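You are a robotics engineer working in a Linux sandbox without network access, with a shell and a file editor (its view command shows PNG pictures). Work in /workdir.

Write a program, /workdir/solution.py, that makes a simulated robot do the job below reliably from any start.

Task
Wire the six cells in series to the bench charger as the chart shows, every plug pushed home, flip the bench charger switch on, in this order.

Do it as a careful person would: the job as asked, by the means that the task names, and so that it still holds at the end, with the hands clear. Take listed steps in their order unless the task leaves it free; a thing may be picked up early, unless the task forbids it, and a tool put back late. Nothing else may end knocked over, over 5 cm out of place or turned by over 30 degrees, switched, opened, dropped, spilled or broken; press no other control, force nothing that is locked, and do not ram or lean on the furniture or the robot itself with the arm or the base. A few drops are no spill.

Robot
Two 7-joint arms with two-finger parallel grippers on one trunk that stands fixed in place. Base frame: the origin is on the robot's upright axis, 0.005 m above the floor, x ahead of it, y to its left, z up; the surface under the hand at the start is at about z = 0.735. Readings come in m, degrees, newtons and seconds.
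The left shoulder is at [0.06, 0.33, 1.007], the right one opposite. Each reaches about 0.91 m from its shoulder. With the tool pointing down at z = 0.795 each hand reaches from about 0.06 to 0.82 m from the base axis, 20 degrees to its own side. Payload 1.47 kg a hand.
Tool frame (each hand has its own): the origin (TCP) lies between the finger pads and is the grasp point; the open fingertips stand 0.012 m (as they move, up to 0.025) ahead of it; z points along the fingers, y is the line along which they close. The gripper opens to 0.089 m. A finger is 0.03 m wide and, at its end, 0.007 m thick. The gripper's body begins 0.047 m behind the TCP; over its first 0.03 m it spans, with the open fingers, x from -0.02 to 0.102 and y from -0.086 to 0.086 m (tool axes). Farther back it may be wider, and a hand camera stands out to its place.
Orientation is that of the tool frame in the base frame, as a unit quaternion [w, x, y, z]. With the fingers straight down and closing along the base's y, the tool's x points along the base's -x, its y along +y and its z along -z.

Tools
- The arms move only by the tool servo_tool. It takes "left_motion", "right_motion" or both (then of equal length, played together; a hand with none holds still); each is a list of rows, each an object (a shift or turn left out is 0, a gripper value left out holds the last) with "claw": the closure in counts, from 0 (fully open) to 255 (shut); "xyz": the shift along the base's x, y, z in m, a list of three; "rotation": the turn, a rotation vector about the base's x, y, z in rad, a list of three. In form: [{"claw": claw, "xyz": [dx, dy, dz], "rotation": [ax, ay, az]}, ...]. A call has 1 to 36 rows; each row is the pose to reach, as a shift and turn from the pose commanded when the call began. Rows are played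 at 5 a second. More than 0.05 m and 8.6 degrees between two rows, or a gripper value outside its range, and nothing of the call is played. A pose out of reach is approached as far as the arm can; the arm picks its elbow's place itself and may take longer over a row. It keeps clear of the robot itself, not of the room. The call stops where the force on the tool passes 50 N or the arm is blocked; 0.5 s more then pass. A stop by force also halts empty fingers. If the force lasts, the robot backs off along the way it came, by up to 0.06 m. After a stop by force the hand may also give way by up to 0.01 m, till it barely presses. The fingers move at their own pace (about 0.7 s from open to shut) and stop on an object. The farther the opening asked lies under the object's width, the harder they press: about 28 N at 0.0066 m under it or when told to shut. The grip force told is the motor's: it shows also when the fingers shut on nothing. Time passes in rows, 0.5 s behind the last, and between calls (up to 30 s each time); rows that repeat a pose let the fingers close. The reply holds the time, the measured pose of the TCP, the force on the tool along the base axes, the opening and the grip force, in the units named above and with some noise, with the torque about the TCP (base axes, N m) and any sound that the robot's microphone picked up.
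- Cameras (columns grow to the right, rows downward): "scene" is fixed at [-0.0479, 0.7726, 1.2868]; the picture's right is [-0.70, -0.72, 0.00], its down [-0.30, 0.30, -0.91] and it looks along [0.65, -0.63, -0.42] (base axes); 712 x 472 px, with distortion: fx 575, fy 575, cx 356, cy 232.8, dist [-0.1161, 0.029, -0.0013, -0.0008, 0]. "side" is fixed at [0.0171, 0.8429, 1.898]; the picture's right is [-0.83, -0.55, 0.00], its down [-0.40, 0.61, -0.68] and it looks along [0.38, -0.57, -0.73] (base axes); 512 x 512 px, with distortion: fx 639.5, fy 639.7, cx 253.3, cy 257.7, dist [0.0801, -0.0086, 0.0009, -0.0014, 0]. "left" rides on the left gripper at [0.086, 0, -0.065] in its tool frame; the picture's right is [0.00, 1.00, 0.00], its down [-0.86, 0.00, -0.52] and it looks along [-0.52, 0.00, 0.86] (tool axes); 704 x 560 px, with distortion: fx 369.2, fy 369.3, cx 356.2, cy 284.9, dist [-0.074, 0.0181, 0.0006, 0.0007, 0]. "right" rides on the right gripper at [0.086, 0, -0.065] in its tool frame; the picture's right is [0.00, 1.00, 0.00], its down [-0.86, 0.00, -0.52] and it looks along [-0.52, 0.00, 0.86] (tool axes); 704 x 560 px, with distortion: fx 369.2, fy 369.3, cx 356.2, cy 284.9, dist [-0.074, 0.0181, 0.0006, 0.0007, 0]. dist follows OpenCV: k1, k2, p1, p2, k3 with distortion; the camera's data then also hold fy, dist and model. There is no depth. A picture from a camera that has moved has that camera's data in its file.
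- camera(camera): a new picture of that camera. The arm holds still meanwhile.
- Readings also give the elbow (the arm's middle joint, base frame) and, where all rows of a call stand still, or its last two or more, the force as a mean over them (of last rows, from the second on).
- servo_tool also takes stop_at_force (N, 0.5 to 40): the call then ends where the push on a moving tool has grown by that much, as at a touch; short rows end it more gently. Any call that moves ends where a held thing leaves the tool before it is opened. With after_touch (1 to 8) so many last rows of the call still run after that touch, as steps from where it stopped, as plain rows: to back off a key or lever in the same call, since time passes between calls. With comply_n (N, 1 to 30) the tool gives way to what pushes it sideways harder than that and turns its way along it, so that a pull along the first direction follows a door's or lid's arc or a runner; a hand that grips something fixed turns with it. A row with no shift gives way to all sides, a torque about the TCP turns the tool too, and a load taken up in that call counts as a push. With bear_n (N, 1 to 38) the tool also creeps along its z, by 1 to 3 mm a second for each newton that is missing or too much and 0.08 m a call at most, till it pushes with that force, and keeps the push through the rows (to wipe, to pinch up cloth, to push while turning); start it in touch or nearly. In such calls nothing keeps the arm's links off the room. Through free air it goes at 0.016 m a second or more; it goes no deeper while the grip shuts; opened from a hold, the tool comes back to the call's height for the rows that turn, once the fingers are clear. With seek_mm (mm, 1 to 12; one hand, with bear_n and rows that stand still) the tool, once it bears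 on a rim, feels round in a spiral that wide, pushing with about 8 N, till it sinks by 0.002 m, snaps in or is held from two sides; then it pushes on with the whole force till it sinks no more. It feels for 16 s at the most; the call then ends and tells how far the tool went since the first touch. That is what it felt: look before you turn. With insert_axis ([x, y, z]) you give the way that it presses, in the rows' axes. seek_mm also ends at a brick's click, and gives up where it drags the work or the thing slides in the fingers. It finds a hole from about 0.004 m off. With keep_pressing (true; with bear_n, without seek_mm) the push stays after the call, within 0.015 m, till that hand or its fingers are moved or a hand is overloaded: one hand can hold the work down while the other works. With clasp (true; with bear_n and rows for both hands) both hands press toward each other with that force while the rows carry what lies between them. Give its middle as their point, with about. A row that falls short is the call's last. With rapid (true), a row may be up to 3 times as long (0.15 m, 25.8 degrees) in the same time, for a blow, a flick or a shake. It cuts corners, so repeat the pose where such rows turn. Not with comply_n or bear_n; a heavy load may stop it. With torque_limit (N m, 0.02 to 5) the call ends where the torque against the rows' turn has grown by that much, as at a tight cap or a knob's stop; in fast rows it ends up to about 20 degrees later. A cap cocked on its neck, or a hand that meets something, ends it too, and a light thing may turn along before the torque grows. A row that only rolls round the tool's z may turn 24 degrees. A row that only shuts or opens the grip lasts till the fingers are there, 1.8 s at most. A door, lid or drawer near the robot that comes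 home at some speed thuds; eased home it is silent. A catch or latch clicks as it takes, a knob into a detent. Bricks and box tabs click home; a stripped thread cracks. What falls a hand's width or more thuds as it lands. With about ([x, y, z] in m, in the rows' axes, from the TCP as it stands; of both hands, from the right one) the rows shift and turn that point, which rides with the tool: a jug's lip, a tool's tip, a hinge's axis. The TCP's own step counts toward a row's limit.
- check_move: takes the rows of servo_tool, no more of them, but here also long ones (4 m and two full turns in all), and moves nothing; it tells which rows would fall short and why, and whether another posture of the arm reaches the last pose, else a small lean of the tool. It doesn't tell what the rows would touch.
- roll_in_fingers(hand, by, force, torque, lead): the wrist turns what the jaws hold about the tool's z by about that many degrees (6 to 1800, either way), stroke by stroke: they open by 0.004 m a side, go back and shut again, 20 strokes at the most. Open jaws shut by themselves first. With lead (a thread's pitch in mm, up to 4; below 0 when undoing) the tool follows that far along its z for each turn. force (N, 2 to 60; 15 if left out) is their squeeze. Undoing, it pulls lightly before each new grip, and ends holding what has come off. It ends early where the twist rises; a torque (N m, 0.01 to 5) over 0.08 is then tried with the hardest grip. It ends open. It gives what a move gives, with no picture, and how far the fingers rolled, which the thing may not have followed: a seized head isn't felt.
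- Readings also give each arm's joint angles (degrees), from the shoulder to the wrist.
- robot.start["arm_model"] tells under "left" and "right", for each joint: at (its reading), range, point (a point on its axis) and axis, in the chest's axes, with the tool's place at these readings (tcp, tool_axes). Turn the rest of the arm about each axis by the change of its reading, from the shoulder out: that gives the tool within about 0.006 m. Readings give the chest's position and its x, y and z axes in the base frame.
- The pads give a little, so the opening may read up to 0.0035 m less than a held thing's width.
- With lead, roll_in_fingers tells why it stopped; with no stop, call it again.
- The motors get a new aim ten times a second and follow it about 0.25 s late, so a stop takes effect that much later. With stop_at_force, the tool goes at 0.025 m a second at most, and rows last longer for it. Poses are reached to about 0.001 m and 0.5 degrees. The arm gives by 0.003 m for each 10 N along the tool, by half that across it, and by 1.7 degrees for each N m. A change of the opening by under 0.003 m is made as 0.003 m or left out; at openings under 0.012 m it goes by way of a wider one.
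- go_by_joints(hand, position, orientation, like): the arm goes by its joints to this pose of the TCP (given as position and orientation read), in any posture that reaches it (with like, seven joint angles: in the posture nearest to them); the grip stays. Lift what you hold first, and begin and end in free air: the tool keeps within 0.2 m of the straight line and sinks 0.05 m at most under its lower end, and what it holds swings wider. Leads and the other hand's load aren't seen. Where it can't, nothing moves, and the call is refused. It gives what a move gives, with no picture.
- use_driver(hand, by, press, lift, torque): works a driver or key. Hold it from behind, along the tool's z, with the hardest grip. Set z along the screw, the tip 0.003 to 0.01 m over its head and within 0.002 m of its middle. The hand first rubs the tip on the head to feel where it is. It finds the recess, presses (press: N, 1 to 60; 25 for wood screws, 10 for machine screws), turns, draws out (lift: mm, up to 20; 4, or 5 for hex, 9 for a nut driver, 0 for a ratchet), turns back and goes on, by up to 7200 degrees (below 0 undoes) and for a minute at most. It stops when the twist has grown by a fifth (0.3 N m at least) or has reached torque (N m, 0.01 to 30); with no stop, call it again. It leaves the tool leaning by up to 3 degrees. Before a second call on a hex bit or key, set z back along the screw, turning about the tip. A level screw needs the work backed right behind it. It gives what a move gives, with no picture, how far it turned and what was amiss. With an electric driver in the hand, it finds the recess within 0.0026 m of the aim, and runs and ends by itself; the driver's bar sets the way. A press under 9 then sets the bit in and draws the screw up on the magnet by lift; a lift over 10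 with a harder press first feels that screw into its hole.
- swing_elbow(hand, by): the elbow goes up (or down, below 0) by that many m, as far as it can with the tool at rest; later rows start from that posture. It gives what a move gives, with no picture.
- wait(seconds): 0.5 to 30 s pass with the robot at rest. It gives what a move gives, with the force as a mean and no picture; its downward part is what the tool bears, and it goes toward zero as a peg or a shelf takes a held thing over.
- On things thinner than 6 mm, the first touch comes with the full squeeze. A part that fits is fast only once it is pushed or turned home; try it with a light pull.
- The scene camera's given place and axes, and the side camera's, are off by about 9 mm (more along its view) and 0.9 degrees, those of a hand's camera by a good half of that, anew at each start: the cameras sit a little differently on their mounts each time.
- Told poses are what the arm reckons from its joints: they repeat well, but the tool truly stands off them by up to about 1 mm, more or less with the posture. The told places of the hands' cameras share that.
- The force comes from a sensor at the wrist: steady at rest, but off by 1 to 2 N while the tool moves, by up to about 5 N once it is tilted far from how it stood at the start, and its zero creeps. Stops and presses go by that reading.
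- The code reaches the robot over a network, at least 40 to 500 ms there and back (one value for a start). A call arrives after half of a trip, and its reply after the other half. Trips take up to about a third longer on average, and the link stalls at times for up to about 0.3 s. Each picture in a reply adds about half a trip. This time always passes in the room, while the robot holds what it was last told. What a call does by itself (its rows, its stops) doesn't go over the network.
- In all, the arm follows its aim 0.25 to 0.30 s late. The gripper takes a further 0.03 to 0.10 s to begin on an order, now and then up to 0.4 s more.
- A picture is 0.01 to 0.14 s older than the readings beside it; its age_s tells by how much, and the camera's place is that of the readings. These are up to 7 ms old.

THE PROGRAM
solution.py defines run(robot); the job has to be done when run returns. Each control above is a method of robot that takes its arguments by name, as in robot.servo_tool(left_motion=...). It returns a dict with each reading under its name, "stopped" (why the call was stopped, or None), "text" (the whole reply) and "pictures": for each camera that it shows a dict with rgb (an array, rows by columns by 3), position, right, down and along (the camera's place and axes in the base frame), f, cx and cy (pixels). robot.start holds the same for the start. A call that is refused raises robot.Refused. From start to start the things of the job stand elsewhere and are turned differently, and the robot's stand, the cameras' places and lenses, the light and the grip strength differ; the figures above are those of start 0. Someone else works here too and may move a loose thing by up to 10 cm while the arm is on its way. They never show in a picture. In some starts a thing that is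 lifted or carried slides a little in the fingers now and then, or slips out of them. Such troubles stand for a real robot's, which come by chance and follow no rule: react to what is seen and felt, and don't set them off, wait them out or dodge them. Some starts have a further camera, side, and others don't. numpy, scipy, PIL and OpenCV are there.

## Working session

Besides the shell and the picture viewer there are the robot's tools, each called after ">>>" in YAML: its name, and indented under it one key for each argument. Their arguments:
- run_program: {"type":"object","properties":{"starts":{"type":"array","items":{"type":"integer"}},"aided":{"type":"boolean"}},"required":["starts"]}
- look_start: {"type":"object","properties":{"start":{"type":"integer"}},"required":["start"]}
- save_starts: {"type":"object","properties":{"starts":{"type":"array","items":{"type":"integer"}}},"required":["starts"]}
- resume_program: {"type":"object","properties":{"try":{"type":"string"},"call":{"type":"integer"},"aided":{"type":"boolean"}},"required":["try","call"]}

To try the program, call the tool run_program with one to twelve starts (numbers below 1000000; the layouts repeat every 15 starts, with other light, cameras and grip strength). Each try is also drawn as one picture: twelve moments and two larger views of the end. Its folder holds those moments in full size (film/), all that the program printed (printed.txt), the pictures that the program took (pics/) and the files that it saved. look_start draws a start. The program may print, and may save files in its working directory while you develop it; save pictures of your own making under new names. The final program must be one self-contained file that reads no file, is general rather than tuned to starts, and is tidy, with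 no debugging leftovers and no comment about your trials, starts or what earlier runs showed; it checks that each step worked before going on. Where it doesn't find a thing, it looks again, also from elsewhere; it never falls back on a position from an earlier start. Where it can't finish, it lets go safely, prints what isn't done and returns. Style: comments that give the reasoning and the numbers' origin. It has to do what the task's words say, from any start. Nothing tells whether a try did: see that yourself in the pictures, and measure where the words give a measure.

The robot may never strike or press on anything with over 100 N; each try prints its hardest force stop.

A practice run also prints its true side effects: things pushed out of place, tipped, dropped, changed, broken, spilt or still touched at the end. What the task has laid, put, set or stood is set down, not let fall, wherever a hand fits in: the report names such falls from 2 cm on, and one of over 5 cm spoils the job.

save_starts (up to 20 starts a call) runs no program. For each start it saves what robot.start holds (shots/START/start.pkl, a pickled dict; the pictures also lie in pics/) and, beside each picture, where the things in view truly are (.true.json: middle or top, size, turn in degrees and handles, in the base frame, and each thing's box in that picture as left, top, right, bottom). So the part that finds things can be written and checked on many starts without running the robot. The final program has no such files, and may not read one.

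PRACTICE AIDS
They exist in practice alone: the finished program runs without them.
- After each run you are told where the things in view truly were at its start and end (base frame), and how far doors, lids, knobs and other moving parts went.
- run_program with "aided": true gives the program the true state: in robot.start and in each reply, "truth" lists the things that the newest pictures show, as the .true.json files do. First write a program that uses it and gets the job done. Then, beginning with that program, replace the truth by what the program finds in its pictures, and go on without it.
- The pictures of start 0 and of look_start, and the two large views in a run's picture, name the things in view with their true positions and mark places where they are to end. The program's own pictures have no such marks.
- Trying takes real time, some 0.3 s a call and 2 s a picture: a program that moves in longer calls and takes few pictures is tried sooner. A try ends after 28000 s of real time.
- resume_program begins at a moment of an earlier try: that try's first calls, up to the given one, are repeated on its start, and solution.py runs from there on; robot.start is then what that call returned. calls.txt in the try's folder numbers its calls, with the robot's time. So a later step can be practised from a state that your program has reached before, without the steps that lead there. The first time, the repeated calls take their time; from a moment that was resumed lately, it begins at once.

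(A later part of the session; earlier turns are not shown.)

```bash
cd /workdir && cat src/a_base.py src/b_rig.py
```

```text
"""Wire six cells in series to the bench charger, then switch the charger on.

The plugs lie flat but go in upright, and a lead's free end must not be left
to dangle over the cells. So each lead is handled with both hands:

  1. one hand lifts it off the bench by a plug, and the other plug hangs free;
  2. the other hand takes that plug in the air, in a grip fit for plugging in;
  3. the first hand lets go and takes its own plug anew in the same way;
  4. the right hand, then the left, pushes its plug home until it snaps.

Everything is found with the hand cameras, which are first calibrated on the
sockets. Lengths are in m, angles in degrees and forces in N, in the base frame
unless said otherwise.
"""
import itertools

import cv2
import numpy as np
from scipy import ndimage
from scipy.optimize import least_squares
from scipy.spatial.transform import Rotation

HANDS = ("right", "left")
OTHER = {"right": "left", "left": "right"}
X, Y, Z = np.eye(3)


class Trouble(Exception):
    """A step did not work; the caller may try it again another way."""


class Stuck(Exception):
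    """The job cannot safely go on."""


# ---------------------------------------------------------------- geometry

def unit(v):
    return v / np.linalg.norm(v, axis=-1, keepdims=True)


def turn(axis, degrees):
    return cv2.Rodrigues(unit(np.asarray(axis, float)) * np.radians(degrees))[0]


def rotvec(matrix):
    return Rotation.from_matrix(matrix).as_rotvec()


def level(heading):
    """The level unit vector of that heading (0 is ahead, 90 is left)."""
    return turn(Z, heading) @ X


def heading_of(v):
    return np.degrees(np.arctan2(v[1], v[0]))


def angle_between(a, b):
    return np.degrees(np.arccos(np.clip(unit(a) @ unit(b), -1, 1)))


def camera_over(heading, tilt):
    """Tool axes: fingers tilted from straight down toward the heading, camera on that side."""
    return turn(Z, heading) @ turn(Y, -tilt) @ np.diag([1.0, -1.0, -1.0])


def camera_under(heading, tilt):
    """The same with the camera on the near, low side, from where it sees a held plug side on."""
    return turn(Z, heading) @ turn(Y, -tilt) @ np.diag([-1.0, 1.0, -1.0])


def steeper(axes, tilt):
    """These tool axes with the fingers brought to within that tilt of straight down."""
    excess = angle_between(axes[:, 2], -Z) - tilt
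    return turn(np.cross(Z, axes[:, 2]), excess) @ axes if excess > 0 else axes


def fit_rigid(model, seen):
    """The turn about z and the shift that lay the model's points best on the seen ones."""
    a, b = model - model.mean(0), seen - seen.mean(0)
    yaw = np.degrees(np.arctan2(np.cross(a, b)[:, 2].sum(), (a[:, :2] * b[:, :2]).sum()))
    return yaw, seen.mean(0) - turn(Z, yaw) @ model.mean(0)


# ----------------------------------------------------------------- cameras

# The hand camera's right, down and along axes in the tool frame (robot's data).
CAMERA_AXES = np.array([[0, -0.856, -0.517], [1, 0, 0], [0, -0.517, 0.856]])
CAMERA_PLACE = np.array([0.086, 0, -0.065])
# Pictures are balanced so that the bench's green mat has this colour.
MAT_COLOUR = np.array([88.0, 118.0, 95.0])


class Lens:
    """What is learnt about one hand camera: how it truly sits, and its colour cast."""

    def __init__(self):
        self.told_place = CAMERA_PLACE      # of the camera in the tool frame
        self.error = np.zeros(6)            # turn and shift of the mount, in tool axes
        self.gain = np.ones(3)


class View:
    """One picture of a hand camera, with the geometry to measure in it."""

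    def __init__(self, picture, lens, opening):
        self.raw, self.lens, self.opening = picture["rgb"], lens, opening
        axes = np.array([picture["right"], picture["down"], picture["along"]]).T
        self.tool_axes = Rotation.from_matrix(axes @ CAMERA_AXES.T).as_matrix()
        self.told_position = np.array(picture["position"])
        self.focal = np.array([picture["f"], picture.get("fy", picture["f"])])
        self.centre = np.array([picture["cx"], picture["cy"]])
        self.dist = np.array(picture.get("dist", np.zeros(5)), float)

    @property
    def rgb(self):
        return self.raw * self.lens.gain.astype(np.float32)

    @property
    def tcp(self):
        return self.told_position - self.tool_axes @ self.lens.told_place

    @property
    def position(self):
        return self.told_position + self.tool_axes @ self.lens.error[3:]

    @property
    def axes(self):
        return self.tool_axes @ cv2.Rodrigues(self.lens.error[:3])[0] @ CAMERA_AXES

    def project(self, points):
        """Pixels of points; what lies behind the camera lands far outside the picture."""
        c = (np.asarray(points) - self.position) @ self.axes
        depth = np.maximum(c[..., 2], 1e-4)
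        x, y = np.clip(c[..., 0] / depth, -3, 3), np.clip(c[..., 1] / depth, -3, 3)
        k1, k2, p1, p2, k3 = self.dist
        r = x * x + y * y
        g = 1 + r * (k1 + r * (k2 + r * k3))
        bent = np.stack([x * g + 2 * p1 * x * y + p2 * (r + 2 * x * x),
                         y * g + p1 * (r + 2 * y * y) + 2 * p2 * x * y], -1)
        return bent * self.focal + self.centre

    def indices(self, points):
        """The columns and rows of the pixels nearest to where points show."""
        pixels = np.clip(np.round(self.project(points)).astype(int), 0, np.array(self.raw.shape[1::-1]) - 1)
        return pixels[..., 0], pixels[..., 1]

    def rays(self, pixels):
        bent = (np.reshape(pixels, (-1, 1, 2)) - self.centre) / self.focal
        flat = cv2.undistortPoints(bent, np.eye(3), self.dist).reshape(-1, 2)
        return unit(np.c_[flat, np.ones(len(flat))] @ self.axes.T)

    def at_height(self, pixels, z):
        rays = self.rays(pixels)
        return self.position + rays * ((z - self.position[2]) / rays[:, 2:])

    def shows(self, pixels, margin=4):
        """Whether pixels lie in the picture and clear of the camera's own fingers.

        The fingers' outline is that of their inner faces, from the fingertip's
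        corner on the camera's side back to the knuckles, which spread outward.
        """
        u, v = pixels[..., 0], pixels[..., 1]
        height, width = self.raw.shape[:2]
        free = (u > margin) & (u < width - margin) & (v > margin) & (v < height - margin)
        half, tip = self.opening / 2, fingertip(self.opening)
        for side in (1, -1):
            corners = np.array([[0.015, side * half, tip], [0.015, side * (half + 0.008), tip],
                                [-0.015, side * half, tip]])
            near, outer, far = self.project(self.tcp + corners @ self.tool_axes.T)
            inner = np.interp(v, [near[1], far[1]], [near[0], far[0]])
            below = v - near[1]
            spread = 0.8 * below + 2.0 * np.maximum(below - 110, 0)
            free &= ~((below > -margin) & (side * (u - inner) > -margin)
                      & (side * (u - outer[0]) < spread + margin))
        return free

    def flatten(self, middle, across, down, half_size, step):
        """The picture laid onto a plane: its colours, where they are valid, and the points."""
        a, b = (np.arange(-round(h / step), round(h / step) + 1) * step for h in half_size)
        points = middle + a[None, :, None] * across + b[:, None, None] * down
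        pixels = self.project(points).astype(np.float32)
        return cv2.remap(self.rgb, pixels, None, cv2.INTER_LINEAR), self.shows(pixels), points


def fingertip(opening):
    """How far the fingertips stand ahead of the TCP: they swing on an arc as they shut."""
    return np.interp(opening, [0, 0.012, 0.037, 0.06, 0.089], [0.025, 0.025, 0.0238, 0.02, 0.012])


def mat_gain(views):
    """The gains that give the mat, which fills most of a view from above, its usual colour."""
    pixels = np.concatenate([v.raw[:350:4, ::4].reshape(-1, 3) for v in views]) + 1.0
    r, g, b = pixels.T
    green = (g * g > 1.25 * r * b) & (b < 1.6 * r) & (r < 1.5 * b) & (g > 35)
    if green.mean() < 0.05:
        return np.ones(3)
    return MAT_COLOUR / np.median(pixels[green], axis=0)


def ramp(value, low, high):
    return np.clip((value - low) / (high - low), 0, 1)


def likeness(rgb, colour):
    """From 0 to 1, how much balanced pixels look like that colour, in light or shade."""
    r, g, b = (rgb[..., i] + 6 for i in range(3))      # the 6 calms the grain of dark pixels
    if colour == "blue":
        return ramp(b / g, 1.15, 1.65) * ramp(b / r, 1.2, 1.7)
    if colour == "red":
        return ramp(r / g, 1.3, 2.1) * ramp(b / g, 0.62, 0.75)
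    if colour == "orange":
        return ramp(r / g, 1.2, 1.5) * ramp(g / b, 1.3, 1.6)
    if colour == "mat":
        return ramp(g / r, 1.02, 1.12) * ramp(g / b, 1.02, 1.1) * ramp(r / g, 0.45, 0.55)
    # Black plastic is dark and colourless, whereas the mat stays green in the shade.
    brightest = np.maximum(np.maximum(r, g), b)
    spread = brightest - np.minimum(np.minimum(r, g), b)
    return ramp(-brightest, -110, -80) * ramp(0.05 * brightest - spread, -10, -5)


# ------------------------------------------------------- cells and charger

# The sockets as the chart draws them, in a frame in the middle of the cells,
# x away from the robot and y to its left: cells 1 to 3 from right to left at
# the back, 4 to 6 from left to right in front. The cells stand 0.09 apart, and
# a cell's sockets 0.042. Plus sockets are red.
SOCKETS = {"charger+": (0.048, -0.191), "charger-": (-0.020, -0.191)}
for _cell, (_x, _y) in enumerate([(1, -1), (1, 0), (1, 1), (-1, 1), (-1, 0), (-1, -1)], 1):
    SOCKETS[f"{_cell}+"] = (0.045 * _x, 0.09 * _y - 0.021 * _x)
    SOCKETS[f"{_cell}-"] = (0.045 * _x, 0.09 * _y + 0.021 * _x)
SOCKETS = {name: np.array([x, y, 0]) for name, (x, y) in SOCKETS.items()}
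ROCKER, LAMP = (-0.020, -0.252, 0.002), (0.048, -0.252, -0.004)      # on the charger, beside its sockets
SOCKET_HEIGHT = 0.096       # of the sockets' tops over the bench
BENCH_ROUGHLY = 0.74        # from the robot's data; only a first guess for the calibration


def red_sockets(view, z):
    """The pixels of the plus sockets, by name, from red patches that form the chart's pattern."""
    red = (likeness(view.rgb, "red") > 0.4).astype(np.uint8)
    spots = []
    for outline in cv2.findContours(red, cv2.RETR_EXTERNAL, cv2.CHAIN_APPROX_NONE)[0]:
        if len(outline) > 20:
            flat = view.at_height(outline.astype(float), z)[:, :2].astype(np.float32)
            (x, y), size, _ = cv2.minAreaRect(flat * 1000)
            filled = cv2.contourArea(flat * 1000) / max(size[0] * size[1], 1)
            if 15 < min(size) and max(size) < 36 and filled > 0.7:      # a block is 20 mm square
                spots.append([x / 1000, y / 1000, z])
    spots = np.array(spots)
    names = [name for name in SOCKETS if name.endswith("+")]
    model = np.array([SOCKETS[name] for name in names])
    best, found = 0, {}
    for spot, anchor, yaw in itertools.product(spots, model, range(-30, 31, 2)):
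        laid = (model - anchor) @ turn(Z, yaw).T + spot
        gaps = np.linalg.norm(laid[:, None] - spots, axis=2)
        score = np.maximum(0, 1 - (gaps.min(1) / 0.02) ** 2).sum()
        if score > best:
            best = score
            found = {name: view.project(spots[gap.argmin()])
                     for name, gap in zip(names, gaps) if gap.min() < 0.018}
    return found if len(found) >= 5 else {}


def socket_ring(view, guess, reach):
    """The pixel of a socket's metal ring (radius 3 mm) within reach of the guess, or None."""
    step = 0.00025
    rgb, valid, points = view.flatten(guess, X, Y, (reach + 0.007,) * 2, step)
    radius = np.hypot(*np.mgrid[-28:29, -28:29]) * step
    ring = np.exp(-0.5 * ((radius - 0.003) / 0.0005) ** 2).astype(np.float32)
    # The bore is left out, as it is dark or glints depending on the light.
    counted = ((radius > 0.0024) & (radius < 0.007)).astype(np.float32)
    match = cv2.matchTemplate(np.ascontiguousarray(rgb[..., 1]), ring, cv2.TM_CCOEFF_NORMED, mask=counted)
    match = np.nan_to_num(match, posinf=0, neginf=0)
    match *= ndimage.minimum_filter(valid, 33)[28:-28, 28:-28]
    i, j = np.unravel_index(match.argmax(), match.shape)
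    if match[i, j] < 0.62 or not (0 < i < match.shape[0] - 1 and 0 < j < match.shape[1] - 1):
        return None
    shift = parabola(*match[i, j - 1:j + 2]) * X + parabola(*match[i - 1:i + 2, j]) * Y
    return view.project(points[i + 28, j + 28] + shift * step)


def parabola(before, peak, after):
    """Where the top lies between three samples, in samples from the middle one."""
    return np.clip(0.5 * (after - before) / np.maximum(2 * peak - before - after, 1e-9), -0.5, 0.5)


def adjust(sightings, sockets, lenses):
    """Bundle adjustment: the sockets' places and both cameras' mount errors, in place.

    Each view may also be off a little as a whole, as the arm is from its told pose.
    """
    names = list(sockets)
    count = len(names)

    def unpack(x):
        for k, lens in enumerate(lenses):
            lens.error = x[6 * k:6 * k + 6] * np.repeat([0.01, 0.005], 3)      # the mounts' scatter
        places = np.c_[x[13:13 + 2 * count].reshape(-1, 2), np.full(count, x[12])] / 1000
        return dict(zip(names, places)), x[13 + 2 * count:].reshape(-1, 3)

    def misfit(x):
        places, slack = unpack(x)
        parts = [x[:12], slack.ravel()]
        for (view, seen), off in zip(sightings, slack):
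            points = np.array([places[name] for name in seen]) + off * 0.0004
            parts.append((view.project(points) - list(seen.values())).ravel() / 0.3)
        parts += [(places[name] - sockets[name]) / 0.05 for name in names]
        return np.concatenate(parts)

    first = np.array([sockets[name] for name in names]) * 1000
    start = np.r_[np.zeros(12), first[0, 2], first[:, :2].ravel(), np.zeros(3 * len(sightings))]
    start = least_squares(misfit, start, max_nfev=4).x
    sockets.update(unpack(least_squares(misfit, start, loss="soft_l1", max_nfev=15).x)[0])


def calibrate(views, lenses):
    """All sockets' places from views of both hands; this also sets the lenses' errors."""
    z = BENCH_ROUGHLY + SOCKET_HEIGHT
    sightings = [(view, seen) for view in views if (seen := red_sockets(view, z))]
    if any(sum(view.lens is lens for view, _ in sightings) < 2 for lens in lenses):
        raise Trouble("the cells were not found in the pictures")
    sockets = {name: view.at_height(pixel, z)[0] for view, seen in sightings for name, pixel in seen.items()}
    adjust(sightings, sockets, lenses)
    rig = Rig(sockets)
    sockets = {name: rig.place(spot) for name, spot in SOCKETS.items()}
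    for reach in (0.008, 0.003):
        sightings = []
        for view in views:
            rings = {name: socket_ring(view, place, reach) for name, place in sockets.items()}
            rings = {name: pixel for name, pixel in rings.items() if pixel is not None}
            if len(rings) >= 3:
                sightings.append((view, rings))
        adjust(sightings, sockets, lenses)
    unseen = [name for name in sockets if sum(name in seen for _, seen in sightings) < 2]
    if unseen:
        raise Trouble(f"the sockets {unseen} were not found")
    log("rings", [len(s) for _, s in sightings], "rms", [round(float(np.std([v.project(sockets[n]) - p for n, p in s.items()], axis=0).mean()), 2) for v, s in sightings])  #dev
    return sockets


class Rig:
    """The cells and the charger as found: the sockets, and the frame of the whole group."""

    def __init__(self, sockets):
        self.sockets = sockets
        self.yaw, self.middle = fit_rigid(np.array([SOCKETS[name] for name in sockets]),
                                          np.array(list(sockets.values())))
        self.axes = turn(Z, self.yaw)
        self.bench = self.middle[2] - SOCKET_HEIGHT
        # What the hands keep off, as lowest and highest corners in this frame: the cells,
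        # their wooden corner blocks, the charger, the plugs, and the room that the chart may take up.
        self.boxes = [((-0.084, -0.135, -0.1), (0.084, 0.135, 0)), ((-0.1, -0.15, -0.1), (0.1, 0.15, -0.075)),
                      ((-0.068, -0.284, -0.1), (0.083, -0.163, 0.003)), ((-0.052, -0.198, 0), (0.055, 0.118, 0.04)),
                      ((0.11, -0.4, -0.1), (0.35, 0.07, 0)), ((0.15, -0.4, 0), (0.35, 0.07, 0.17))]

    def place(self, local):
        return self.middle + np.asarray(local) @ self.axes.T

    def local(self, points):
        return (points - self.middle) @ self.axes

    def clearance(self, points):
        """How far points are from the nearest box; below 0 inside one."""
        low, high = np.array(self.boxes).transpose(1, 0, 2)
        local = self.local(points)[..., None, :]
        return np.maximum(low - local, local - high).max(-1).min(-1)

    def hides(self, point, view):
        return self.clearance(np.linspace(point, view.position, 60)).min() < 0

    def rocker(self, view):
        """The middle of the charger's orange rocker, or None; a lead across it does not shift that."""
        rgb, valid, points = view.flatten(self.place(ROCKER), *self.axes.T[:2], (0.025, 0.02), 0.001)
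        orange = self.local(points[ndimage.binary_opening(likeness(rgb, "orange") > 0.3) & valid])
        log("rocker", len(orange), len(orange) and (orange.min(0), orange.max(0)))  #dev
        if len(orange) < 100 or np.ptp(orange[:, 0]) < 0.018:
            return None
        return self.place((orange.min(0) + orange.max(0)) / 2)

    def lamp(self, view):
        """How much brighter the lamp is than the teal top around it."""
        red = view.flatten(self.place(LAMP), X, Y, (0.012, 0.012), 0.001)[0][..., 0]
        return cv2.blur(red, (3, 3)).max() - np.median(red)
```

```bash
cd /workdir && cat src/c_plugs.py; cat sm.py lg.py tv.py sv.py
```

```text
# ------------------------------------------------------------------- plugs

# A plug's outline, measured in close pictures: its radius against the distance
# from the body's face. In turn: pin, body, cone, sleeve and cable.
PROFILE = np.array([(-18, 0.7), (-15.5, 1.9), (-0.01, 1.9), (0, 6), (30, 6), (33.5, 3.6),
                    (40, 2.6), (40.01, 2.1)]).T / 1000
PIN, BODY, RADIUS = 0.018, 0.030, 0.006
DETENT = 0.0145     # a pin slides this far into a socket; the rest takes a firm push


class Plug:
    """A plug's pose: the middle of its body's face, and the unit vector toward its cable."""

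    def __init__(self, face, tail, score=0.0):
        self.face, self.tail, self.score = np.asarray(face, float), unit(np.asarray(tail, float)), score

    def at(self, distance):
        return self.face + np.multiply.outer(distance, self.tail)

    @property
    def middle(self):
        return self.at(BODY / 2)

    def placed(self, position, axes):
        """From a tool's frame into the base frame."""
        return Plug(position + axes @ self.face, axes @ self.tail, self.score)

    def within(self, position, axes):
        """From the base frame into a tool's frame."""
        return Plug((self.face - position) @ axes, self.tail @ axes, self.score)

    def __repr__(self):  #dev
        return f"Plug({self.face.round(4)}, {self.tail.round(3)}, {self.score:.2f})"  #dev


def stencil(angle, step):
    """Weights that sum to 1 over a plug's coloured shape and to -1 over a band around it."""
    n = round(0.033 / step)
    down, across = np.mgrid[-n:n + 1, -n:n + 1] * step
    cos, sin = np.cos(np.radians(angle)), np.sin(np.radians(angle))
    along, aside = down * cos + across * sin + BODY / 2, np.abs(across * cos - down * sin)
    outside = np.maximum(aside - np.interp(np.maximum(along, 0), *PROFILE), -along)
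    # The middle counts less, since a bare cable fills that too.
    shape = ramp(-outside, 0, 0.001) * (along < 0.044) * np.where((aside < 0.002) & (along < BODY), 0.5, 1)
    band = ramp(outside, 0.0002, 0.0012) * ramp(-outside, -0.0045, -0.0035) * (along < 0.044)
    # The face and the shoulders count more, since only they fix the place along the axis.
    ends = 1 + 2 * (np.abs(along) < 0.004) + (np.abs(along - 0.032) < 0.007)
    return (ends * (shape / (ends * shape).sum() - band / (ends * band).sum())).astype(np.float32)


def plugs_on_plane(view, colour, middle, across, down, half_size, angles, step=0.001, least=0.5):
    """What looks like a plug lying in that plane, best first; angles count from down to across."""
    rgb, valid, points = view.flatten(middle, across, down, half_size, step)
    like = likeness(rgb, colour).astype(np.float32)
    if colour == "black":
        like[~valid] = 0.3      # the fingers are black too, so they speak neither for nor against
    best, best_angle = np.zeros_like(like), np.zeros_like(like)
    for angle in angles:
        match = cv2.filter2D(like, -1, stencil(angle, step), borderType=cv2.BORDER_CONSTANT)
        best_angle[match > best] = angle
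        best = np.maximum(best, match)
    peaks = (best > least) & valid & (best == ndimage.maximum_filter(best, round(0.016 / step)))
    found = []
    for point, angle, score in zip(points[peaks], np.radians(best_angle[peaks]), best[peaks]):
        tail = down * np.cos(angle) + across * np.sin(angle)
        found.append(Plug(point - tail * BODY / 2, tail, score))
    return sorted(found, key=lambda plug: -plug.score)


def hanging_plugs(view, colour, guess, reach):
    """What looks like a plug hanging within reach of the guess, best first. Its size tells how far off it is."""
    sight = (guess - view.position) * [1, 1, 0]
    distance, across = np.linalg.norm(sight), unit(np.cross(sight, Z))
    found = []
    # Planes 12 % apart in depth: the stencil bears that much difference in size.
    for depth in np.exp(np.arange(np.log(max(distance - reach, 0.08)), np.log(distance + reach), 0.12)):
        middle = view.position + (guess - view.position) * depth / distance
        found += plugs_on_plane(view, colour, middle, across, Z, (reach + 0.03,) * 2, range(-54, 55, 6))
    near = [plug for plug in found if np.linalg.norm(plug.middle - guess) < reach + 0.015]
    return sorted(near, key=lambda plug: -plug.score)


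def triangulate(views, plugs):
    """The plug that agrees with what each view found, whose depths are only rough."""
    rays = [unit(plug.middle - view.position) for view, plug in zip(views, plugs)]
    squares = [np.eye(3) - np.outer(ray, ray) for ray in rays]
    middle = np.linalg.solve(sum(squares), sum(s @ view.position for s, view in zip(squares, views)))
    tail = np.linalg.svd([np.cross(ray, plug.tail) for ray, plug in zip(rays, plugs)])[2][2]
    tail = tail * np.sign(tail @ plugs[0].tail)
    return Plug(middle - tail * BODY / 2, tail)


def outline(plug, view):
    """Points on the plug's outline as this camera sees it, and the outward normals there."""
    eye = view.position - plug.face
    aside = unit(np.cross(plug.tail, eye))
    along = np.array([-15, -13, -11, -9, -7, -5, 1.5, 3, 4.5, 8, 13, 18, 23, 27, 31, 31.7, 32.4, 36, 38]) / 1000
    radius = np.interp(along, *PROFILE)[:, None]
    slope = (radius - np.interp(along + 1e-4, *PROFILE)[:, None]) / 1e-4
    # The body ends in its near rim where the face is turned away, else in its far rim.
    bulge = np.cross(aside, plug.tail) * np.sign(eye @ plug.tail)
    arc = np.radians([-50, -40, -30, 30, 40, 50])[:, None]
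    points = [plug.at(along) + radius * aside, plug.at(along) - radius * aside,
              plug.face + RADIUS * (np.sin(arc) * aside + np.cos(arc) * bulge), [plug.at(-PIN)] * 3]
    normals = [slope * plug.tail + aside, slope * plug.tail - aside, np.tile(-plug.tail, (9, 1))]
    return np.concatenate(points), unit(np.concatenate(normals))


def edges_near(view, image, points, normals, reach):
    """For each outline point, the contrast along its normal within reach pixels of it."""
    pixels = view.project(points)
    ways = unit(view.project(points + 1e-4 * normals) - pixels)
    steps = np.arange(-reach - 1, reach + 1.1, 0.5)
    # Three lines side by side calm the grain.
    spots = (pixels[:, None, None] + steps[:, None, None] * ways[:, None, None]
             + np.array([-1.5, 0, 1.5])[:, None] * (ways[:, ::-1] * [1, -1])[:, None, None])
    colours = cv2.remap(image, spots.reshape(len(points), -1, 2).astype(np.float32), None, cv2.INTER_LINEAR)
    colours = colours.reshape(len(points), -1, 3, 3).mean(2)
    return pixels, ways, steps[2:-2], np.linalg.norm(colours[:, 4:] - colours[:, :-4], axis=2)


def fit_plug(views, plug, holder=None):
    """The plug's pose refined so that its outline lies on edges in all views.

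    With holder, the pose of the tool that has it, the plug stays midway between
    the pads, and what the fingers hide is left out. The score is the share of
    the outline that met an edge, in the worst view.
    """
    images, first = [view.rgb for view in views], plug
    sideways = np.linalg.svd(first.tail[None])[2][1:]

    def unpack(x):
        # Each view has a shift of its own (the arm's error) and a swelling (the lens's blur).
        return Plug(first.face + x[:3] * 0.02, first.tail + x[3:5] @ sideways * 0.2), x[5:].reshape(-1, 4)

    def gaps(x):
        moved, slack = unpack(x)
        return [((view.project(outline(moved, view)[0] + off[:3] * 0.0003) - edge) * way).sum(1) + off[3] * 0.4
                for view, off, (edge, way, _, _) in zip(views, slack, matches)]

    def misfit(x):
        parts = [x] + [gap * weight / 0.6 for gap, (_, _, weight, _) in zip(gaps(x), matches)]
        if holder:
            parts.append(unpack(x)[0].within(*holder).at(np.array([0.01, BODY]))[:, 1] / 0.0004)
        return np.concatenate(parts)

    x = np.zeros(5 + 4 * len(views))
    for reach in (7, 5, 3, 2):
        plug, slack = unpack(x)
        matches = []
        for view, image, off in zip(views, images, slack):
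            points, normals = outline(plug, view)
            pixels, ways, steps, contrast = edges_near(view, image, points + off[:3] * 0.0003, normals, reach)
            peaks = contrast * (contrast == ndimage.maximum_filter1d(contrast, 3, axis=1))
            best = 1 + (np.tanh(peaks / 40) * np.exp(-0.5 * (steps / reach) ** 2))[:, 1:-1].argmax(1)
            rows = np.arange(len(best))
            shift = steps[best] + 0.5 * parabola(*(contrast[rows, best + k] for k in (-1, 0, 1)))
            seen = view.shows(pixels, 2) & ~behind_fingers(points, view, holder)
            matches.append((pixels + shift[:, None] * ways, ways, ramp(peaks[rows, best], 6, 20) * seen, seen))
        x = least_squares(misfit, x, loss="soft_l1" if reach > 3 else "cauchy", f_scale=1.5, max_nfev=8).x
    plug = unpack(x)[0]
    plug.score = min(((np.abs(gap) < 1.2) & (weight > 0.3)).sum() / max(seen.sum(), 12)
                     for gap, (_, _, weight, seen) in zip(gaps(x), matches))
    plug.debug = (matches, gaps(x), x)  #dev
    return plug


def behind_fingers(points, view, holder):
    """Which points the holding hand's fingers (0.03 wide, up to 0.014 thick) hide from the camera."""
    hidden = np.zeros(points.shape[:-1], bool)
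    if holder:
        position, axes = holder
        for way in np.linspace(0, 0.03, 7):
            spot = (points + way * unit(view.position - points) - position) @ axes
            hidden |= ((np.abs(spot[..., 0]) < 0.016) & (spot[..., 2] < 0.026)
                       & (np.abs(np.abs(spot[..., 1]) - 0.013) < 0.0075))
    return hidden


def held_plug(views, colour, holder, guess):
    """The plug in the holder's fingers, in the tool frame.

    It may have slid or turned between the pads, so all poses in their midplane
    within 9 mm and 24 degrees of the guess are rated by the edges and the
    colour under their outline, and the best one is refined.
    """
    position, axes = holder
    grid = np.arange(-9, 9.1, 0.6) / 1000
    shifts = (grid[:, None, None] * axes[:, 0] + grid[:, None] * axes[:, 2]).reshape(-1, 1, 3)
    maps = [(edge_strengths(view.rgb), likeness(view.rgb, colour)) for view in views]
    best = None
    for angle in range(-24, 25, 3):
        tail = turn(Y, angle) @ guess.tail
        plug = Plug(guess.at(0.02) - 0.02 * tail, tail).placed(position, axes)
        rating = -0.05 * ((shifts[:, 0] / 0.009) ** 2).sum(1) - 0.05 * (angle / 24) ** 2
        for view, (strengths, like) in zip(views, maps):
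            points, normals = outline(plug, view)
            way = view.project(points + 1e-4 * normals) - view.project(points)
            sector = np.round(np.arctan2(way[:, 1], way[:, 0]) / np.pi * 8).astype(int) % 8
            u, v = view.indices(points + shifts)
            evidence = strengths[sector, v, u]
            u, v = view.indices(points - 0.0015 * normals + shifts)
            on_body = (points - plug.face) @ plug.tail > -0.001
            evidence = np.where(on_body, evidence * (0.5 + 0.7 * like[v, u]), evidence)
            rating += np.where(behind_fingers(points + shifts, view, holder), 0.45, evidence).mean(1)
        if best is None or rating.max() > best.score:
            best = Plug(plug.face + shifts[rating.argmax(), 0], plug.tail, rating.max())
    return fit_plug(views, best, holder).within(position, axes)


def edge_strengths(rgb):
    """From 0 to 1, how clear an edge runs within 2 pixels, for eight directions of its normal."""
    dx, dy = (cv2.Sobel(rgb, cv2.CV_32F, *order) / 4 for order in ((1, 0), (0, 1)))
    whole = np.sqrt((dx * dx + dy * dy).sum(2))
    strengths = []
    for angle in np.arange(8) * np.pi / 8:
        aligned = np.linalg.norm(dx * np.float32(np.cos(angle)) + dy * np.float32(np.sin(angle)), axis=2)
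        strength = ramp(whole, 8, 30) * ramp(aligned / (whole + 1e-6), 0.88, 0.96)
        strengths.append(cv2.GaussianBlur(cv2.dilate(strength, np.ones((3, 3))), (0, 0), 1))
    return np.array(strengths)


"""sm.py RUN [START]: one line per step"""
import sys,re,glob,numpy as np
def nums(s): return [float(x) for x in re.findall(r'-?\d+\.\d*(?:e-?\d+)?',s)]
for d in sorted(glob.glob('runs/%03d_start%s'%(int(sys.argv[1]),sys.argv[2] if len(sys.argv)>2 and sys.argv[2].isdigit() else '*'))):
    print('==',d);o='';brief='t' in sys.argv
    for l in open(d+'/log.txt'):
        m=re.match(r'\[(\d+) \d+\] (.*)',l)
        if not m: continue
        n,s=m.groups();s=re.sub(r" >> (stops so far|hardest press)[^>]*","",s);v=nums(s)
        if s.startswith(('TROUBLE','NOTE','REFUSED','Traceback')): o+='\n   !![%s] %s\n   '%(n,s[:170])
        elif 'leant' in s or 'thud' in s or 'passed' in s or 'left the tool' in s or 'hardest' in s: o+='\n   ![%s] %s\n   '%(n,s[max(s.find('STOPPED'),s.find('>>')) if 'STOPPED' not in s else s.find('STOPPED'):][:170])
        elif brief: pass
        elif s.startswith('close'): o+='\n[%s] pick(%.2f,%.2f s%.2f)'%(n,v[0],v[1],v[6]) if v else '\n[%s] pick none'%n
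        elif s.startswith('fit'): o+=' [%s]lean%.0f@%.0f s%.2f'%(n,np.degrees(np.arccos(min(v[5],1))),np.degrees(np.arctan2(v[4],v[3])),v[6])
        elif s.startswith('held'): o+=' %s%.0f s%.2f'%(s[5].upper(),v[7],v[6])
        elif s.startswith('again'): o+=' ag(%.1f,%.1f s%.2f)'%(v[7]*1e3,v[9]*1e3,v[6])
        elif s.startswith('socket'): o+=' [%s]%s(%.1f)'%(n,s.split()[2].replace('charger','c'),np.hypot(*v[:2])*1e3)
        elif s.startswith('entered'): o+=' in%.0f'%(v[0]*1e3)
        elif s.startswith('between'): o+=' b%.0f/%.1f'%(np.linalg.norm(v[7:10])*1e3,v[6])
        elif s.startswith('taut'): o+=' taut%.0f'%(v[0]*1e3)
        elif s.startswith('push '): o+=' %.0f%s'%(v[3],'*' if 'True' in s else '')
        elif s.startswith('pushed'): o+='>%.0f(%.1f,%.1f)'%(v[2]*1e3,v[0]*1e3,v[1]*1e3)
    print(re.sub(r'\n\s*\n','\n',o).strip('\n'))
import sys,re,glob
d=glob.glob(f'/workdir/runs/{int(sys.argv[1]):03d}_start{sys.argv[2]}')[0]
a,b=(int(sys.argv[3]),int(sys.argv[4])) if len(sys.argv)>4 else (0,99999)
fl=sys.argv[-1] if sys.argv[-1].isalpha() else ''
n=0
for l in open(d+'/log.txt'):
    m=re.match(r'\[(\d+) ',l)
    if m: n=int(m[1])
    if not a<=n<=b: continue
    if '  . ' in l and 'c' not in fl and 'heard' not in l: continue
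    if ('CHECKPOINT' in l or 'plans' in l) and 'p' not in fl: continue
    if 'camer' in l and l.rstrip().endswith('[]'): continue
    l=re.sub(r" >> (stops so far|hardest press)[^>]*","",l).replace("it sank and bears again,or is held from two sides","sank").replace("STOPPED stopped in ","STOP ").replace("tool went since the first touch","went")
    if 'j' not in fl: l=re.sub(r' J\[.*?\] e\[.*?\]','',l)
    l=l.replace('; the commanded pose is now the measured one','').replace("the force on the tool changed by as much as was asked; the commanded pose now lies on the row's line,as far along as the tool got",'touch').replace(",'insert_axis': [0,0,-1]",'')
    print(l.rstrip()[:600])
"""tv.py RUN START [CALL]: the pictures kept at a trouble"""
from dev import *
fs=sorted(glob.glob('runs/%03d_start%s/k*_trouble.pk'%(int(sys.argv[1]),sys.argv[2])))
if len(sys.argv)>3: fs=[min(fs,key=lambda f:abs(int(os.path.basename(f)[1:5])-int(c))) for c in sys.argv[3:]]
ims=[]
for f in fs:
    r,l,s=kept(f);print(f)
    up=lambda v:u8(v.rgb)[::-1,::-1] if v.axes[2,1]>0 else u8(v.rgb)
    ims+=[up(r),up(l),cv2.resize(s[:,60:653],(704,560))]
sheet(ims,3,'a.png',0.7)
"""sv.py RUN START CALL...: own and other view at a socket"""
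from dev import *
ims=[]
for c in sys.argv[3:]:
    a,b,col,rig,g=kept('runs/%03d_start%s/k%04d_socket.pk'%(int(sys.argv[1]),sys.argv[2],int(c)))
    h=(a.tcp,a.tool_axes);p=held_plug([a,b],col,h,g).placed(*h)
    ims+=[draw(v,p,h,half=100,k=2)[::-1,::-1] for v in (a,b)]
sheet(ims,4,'a.png',1)
```

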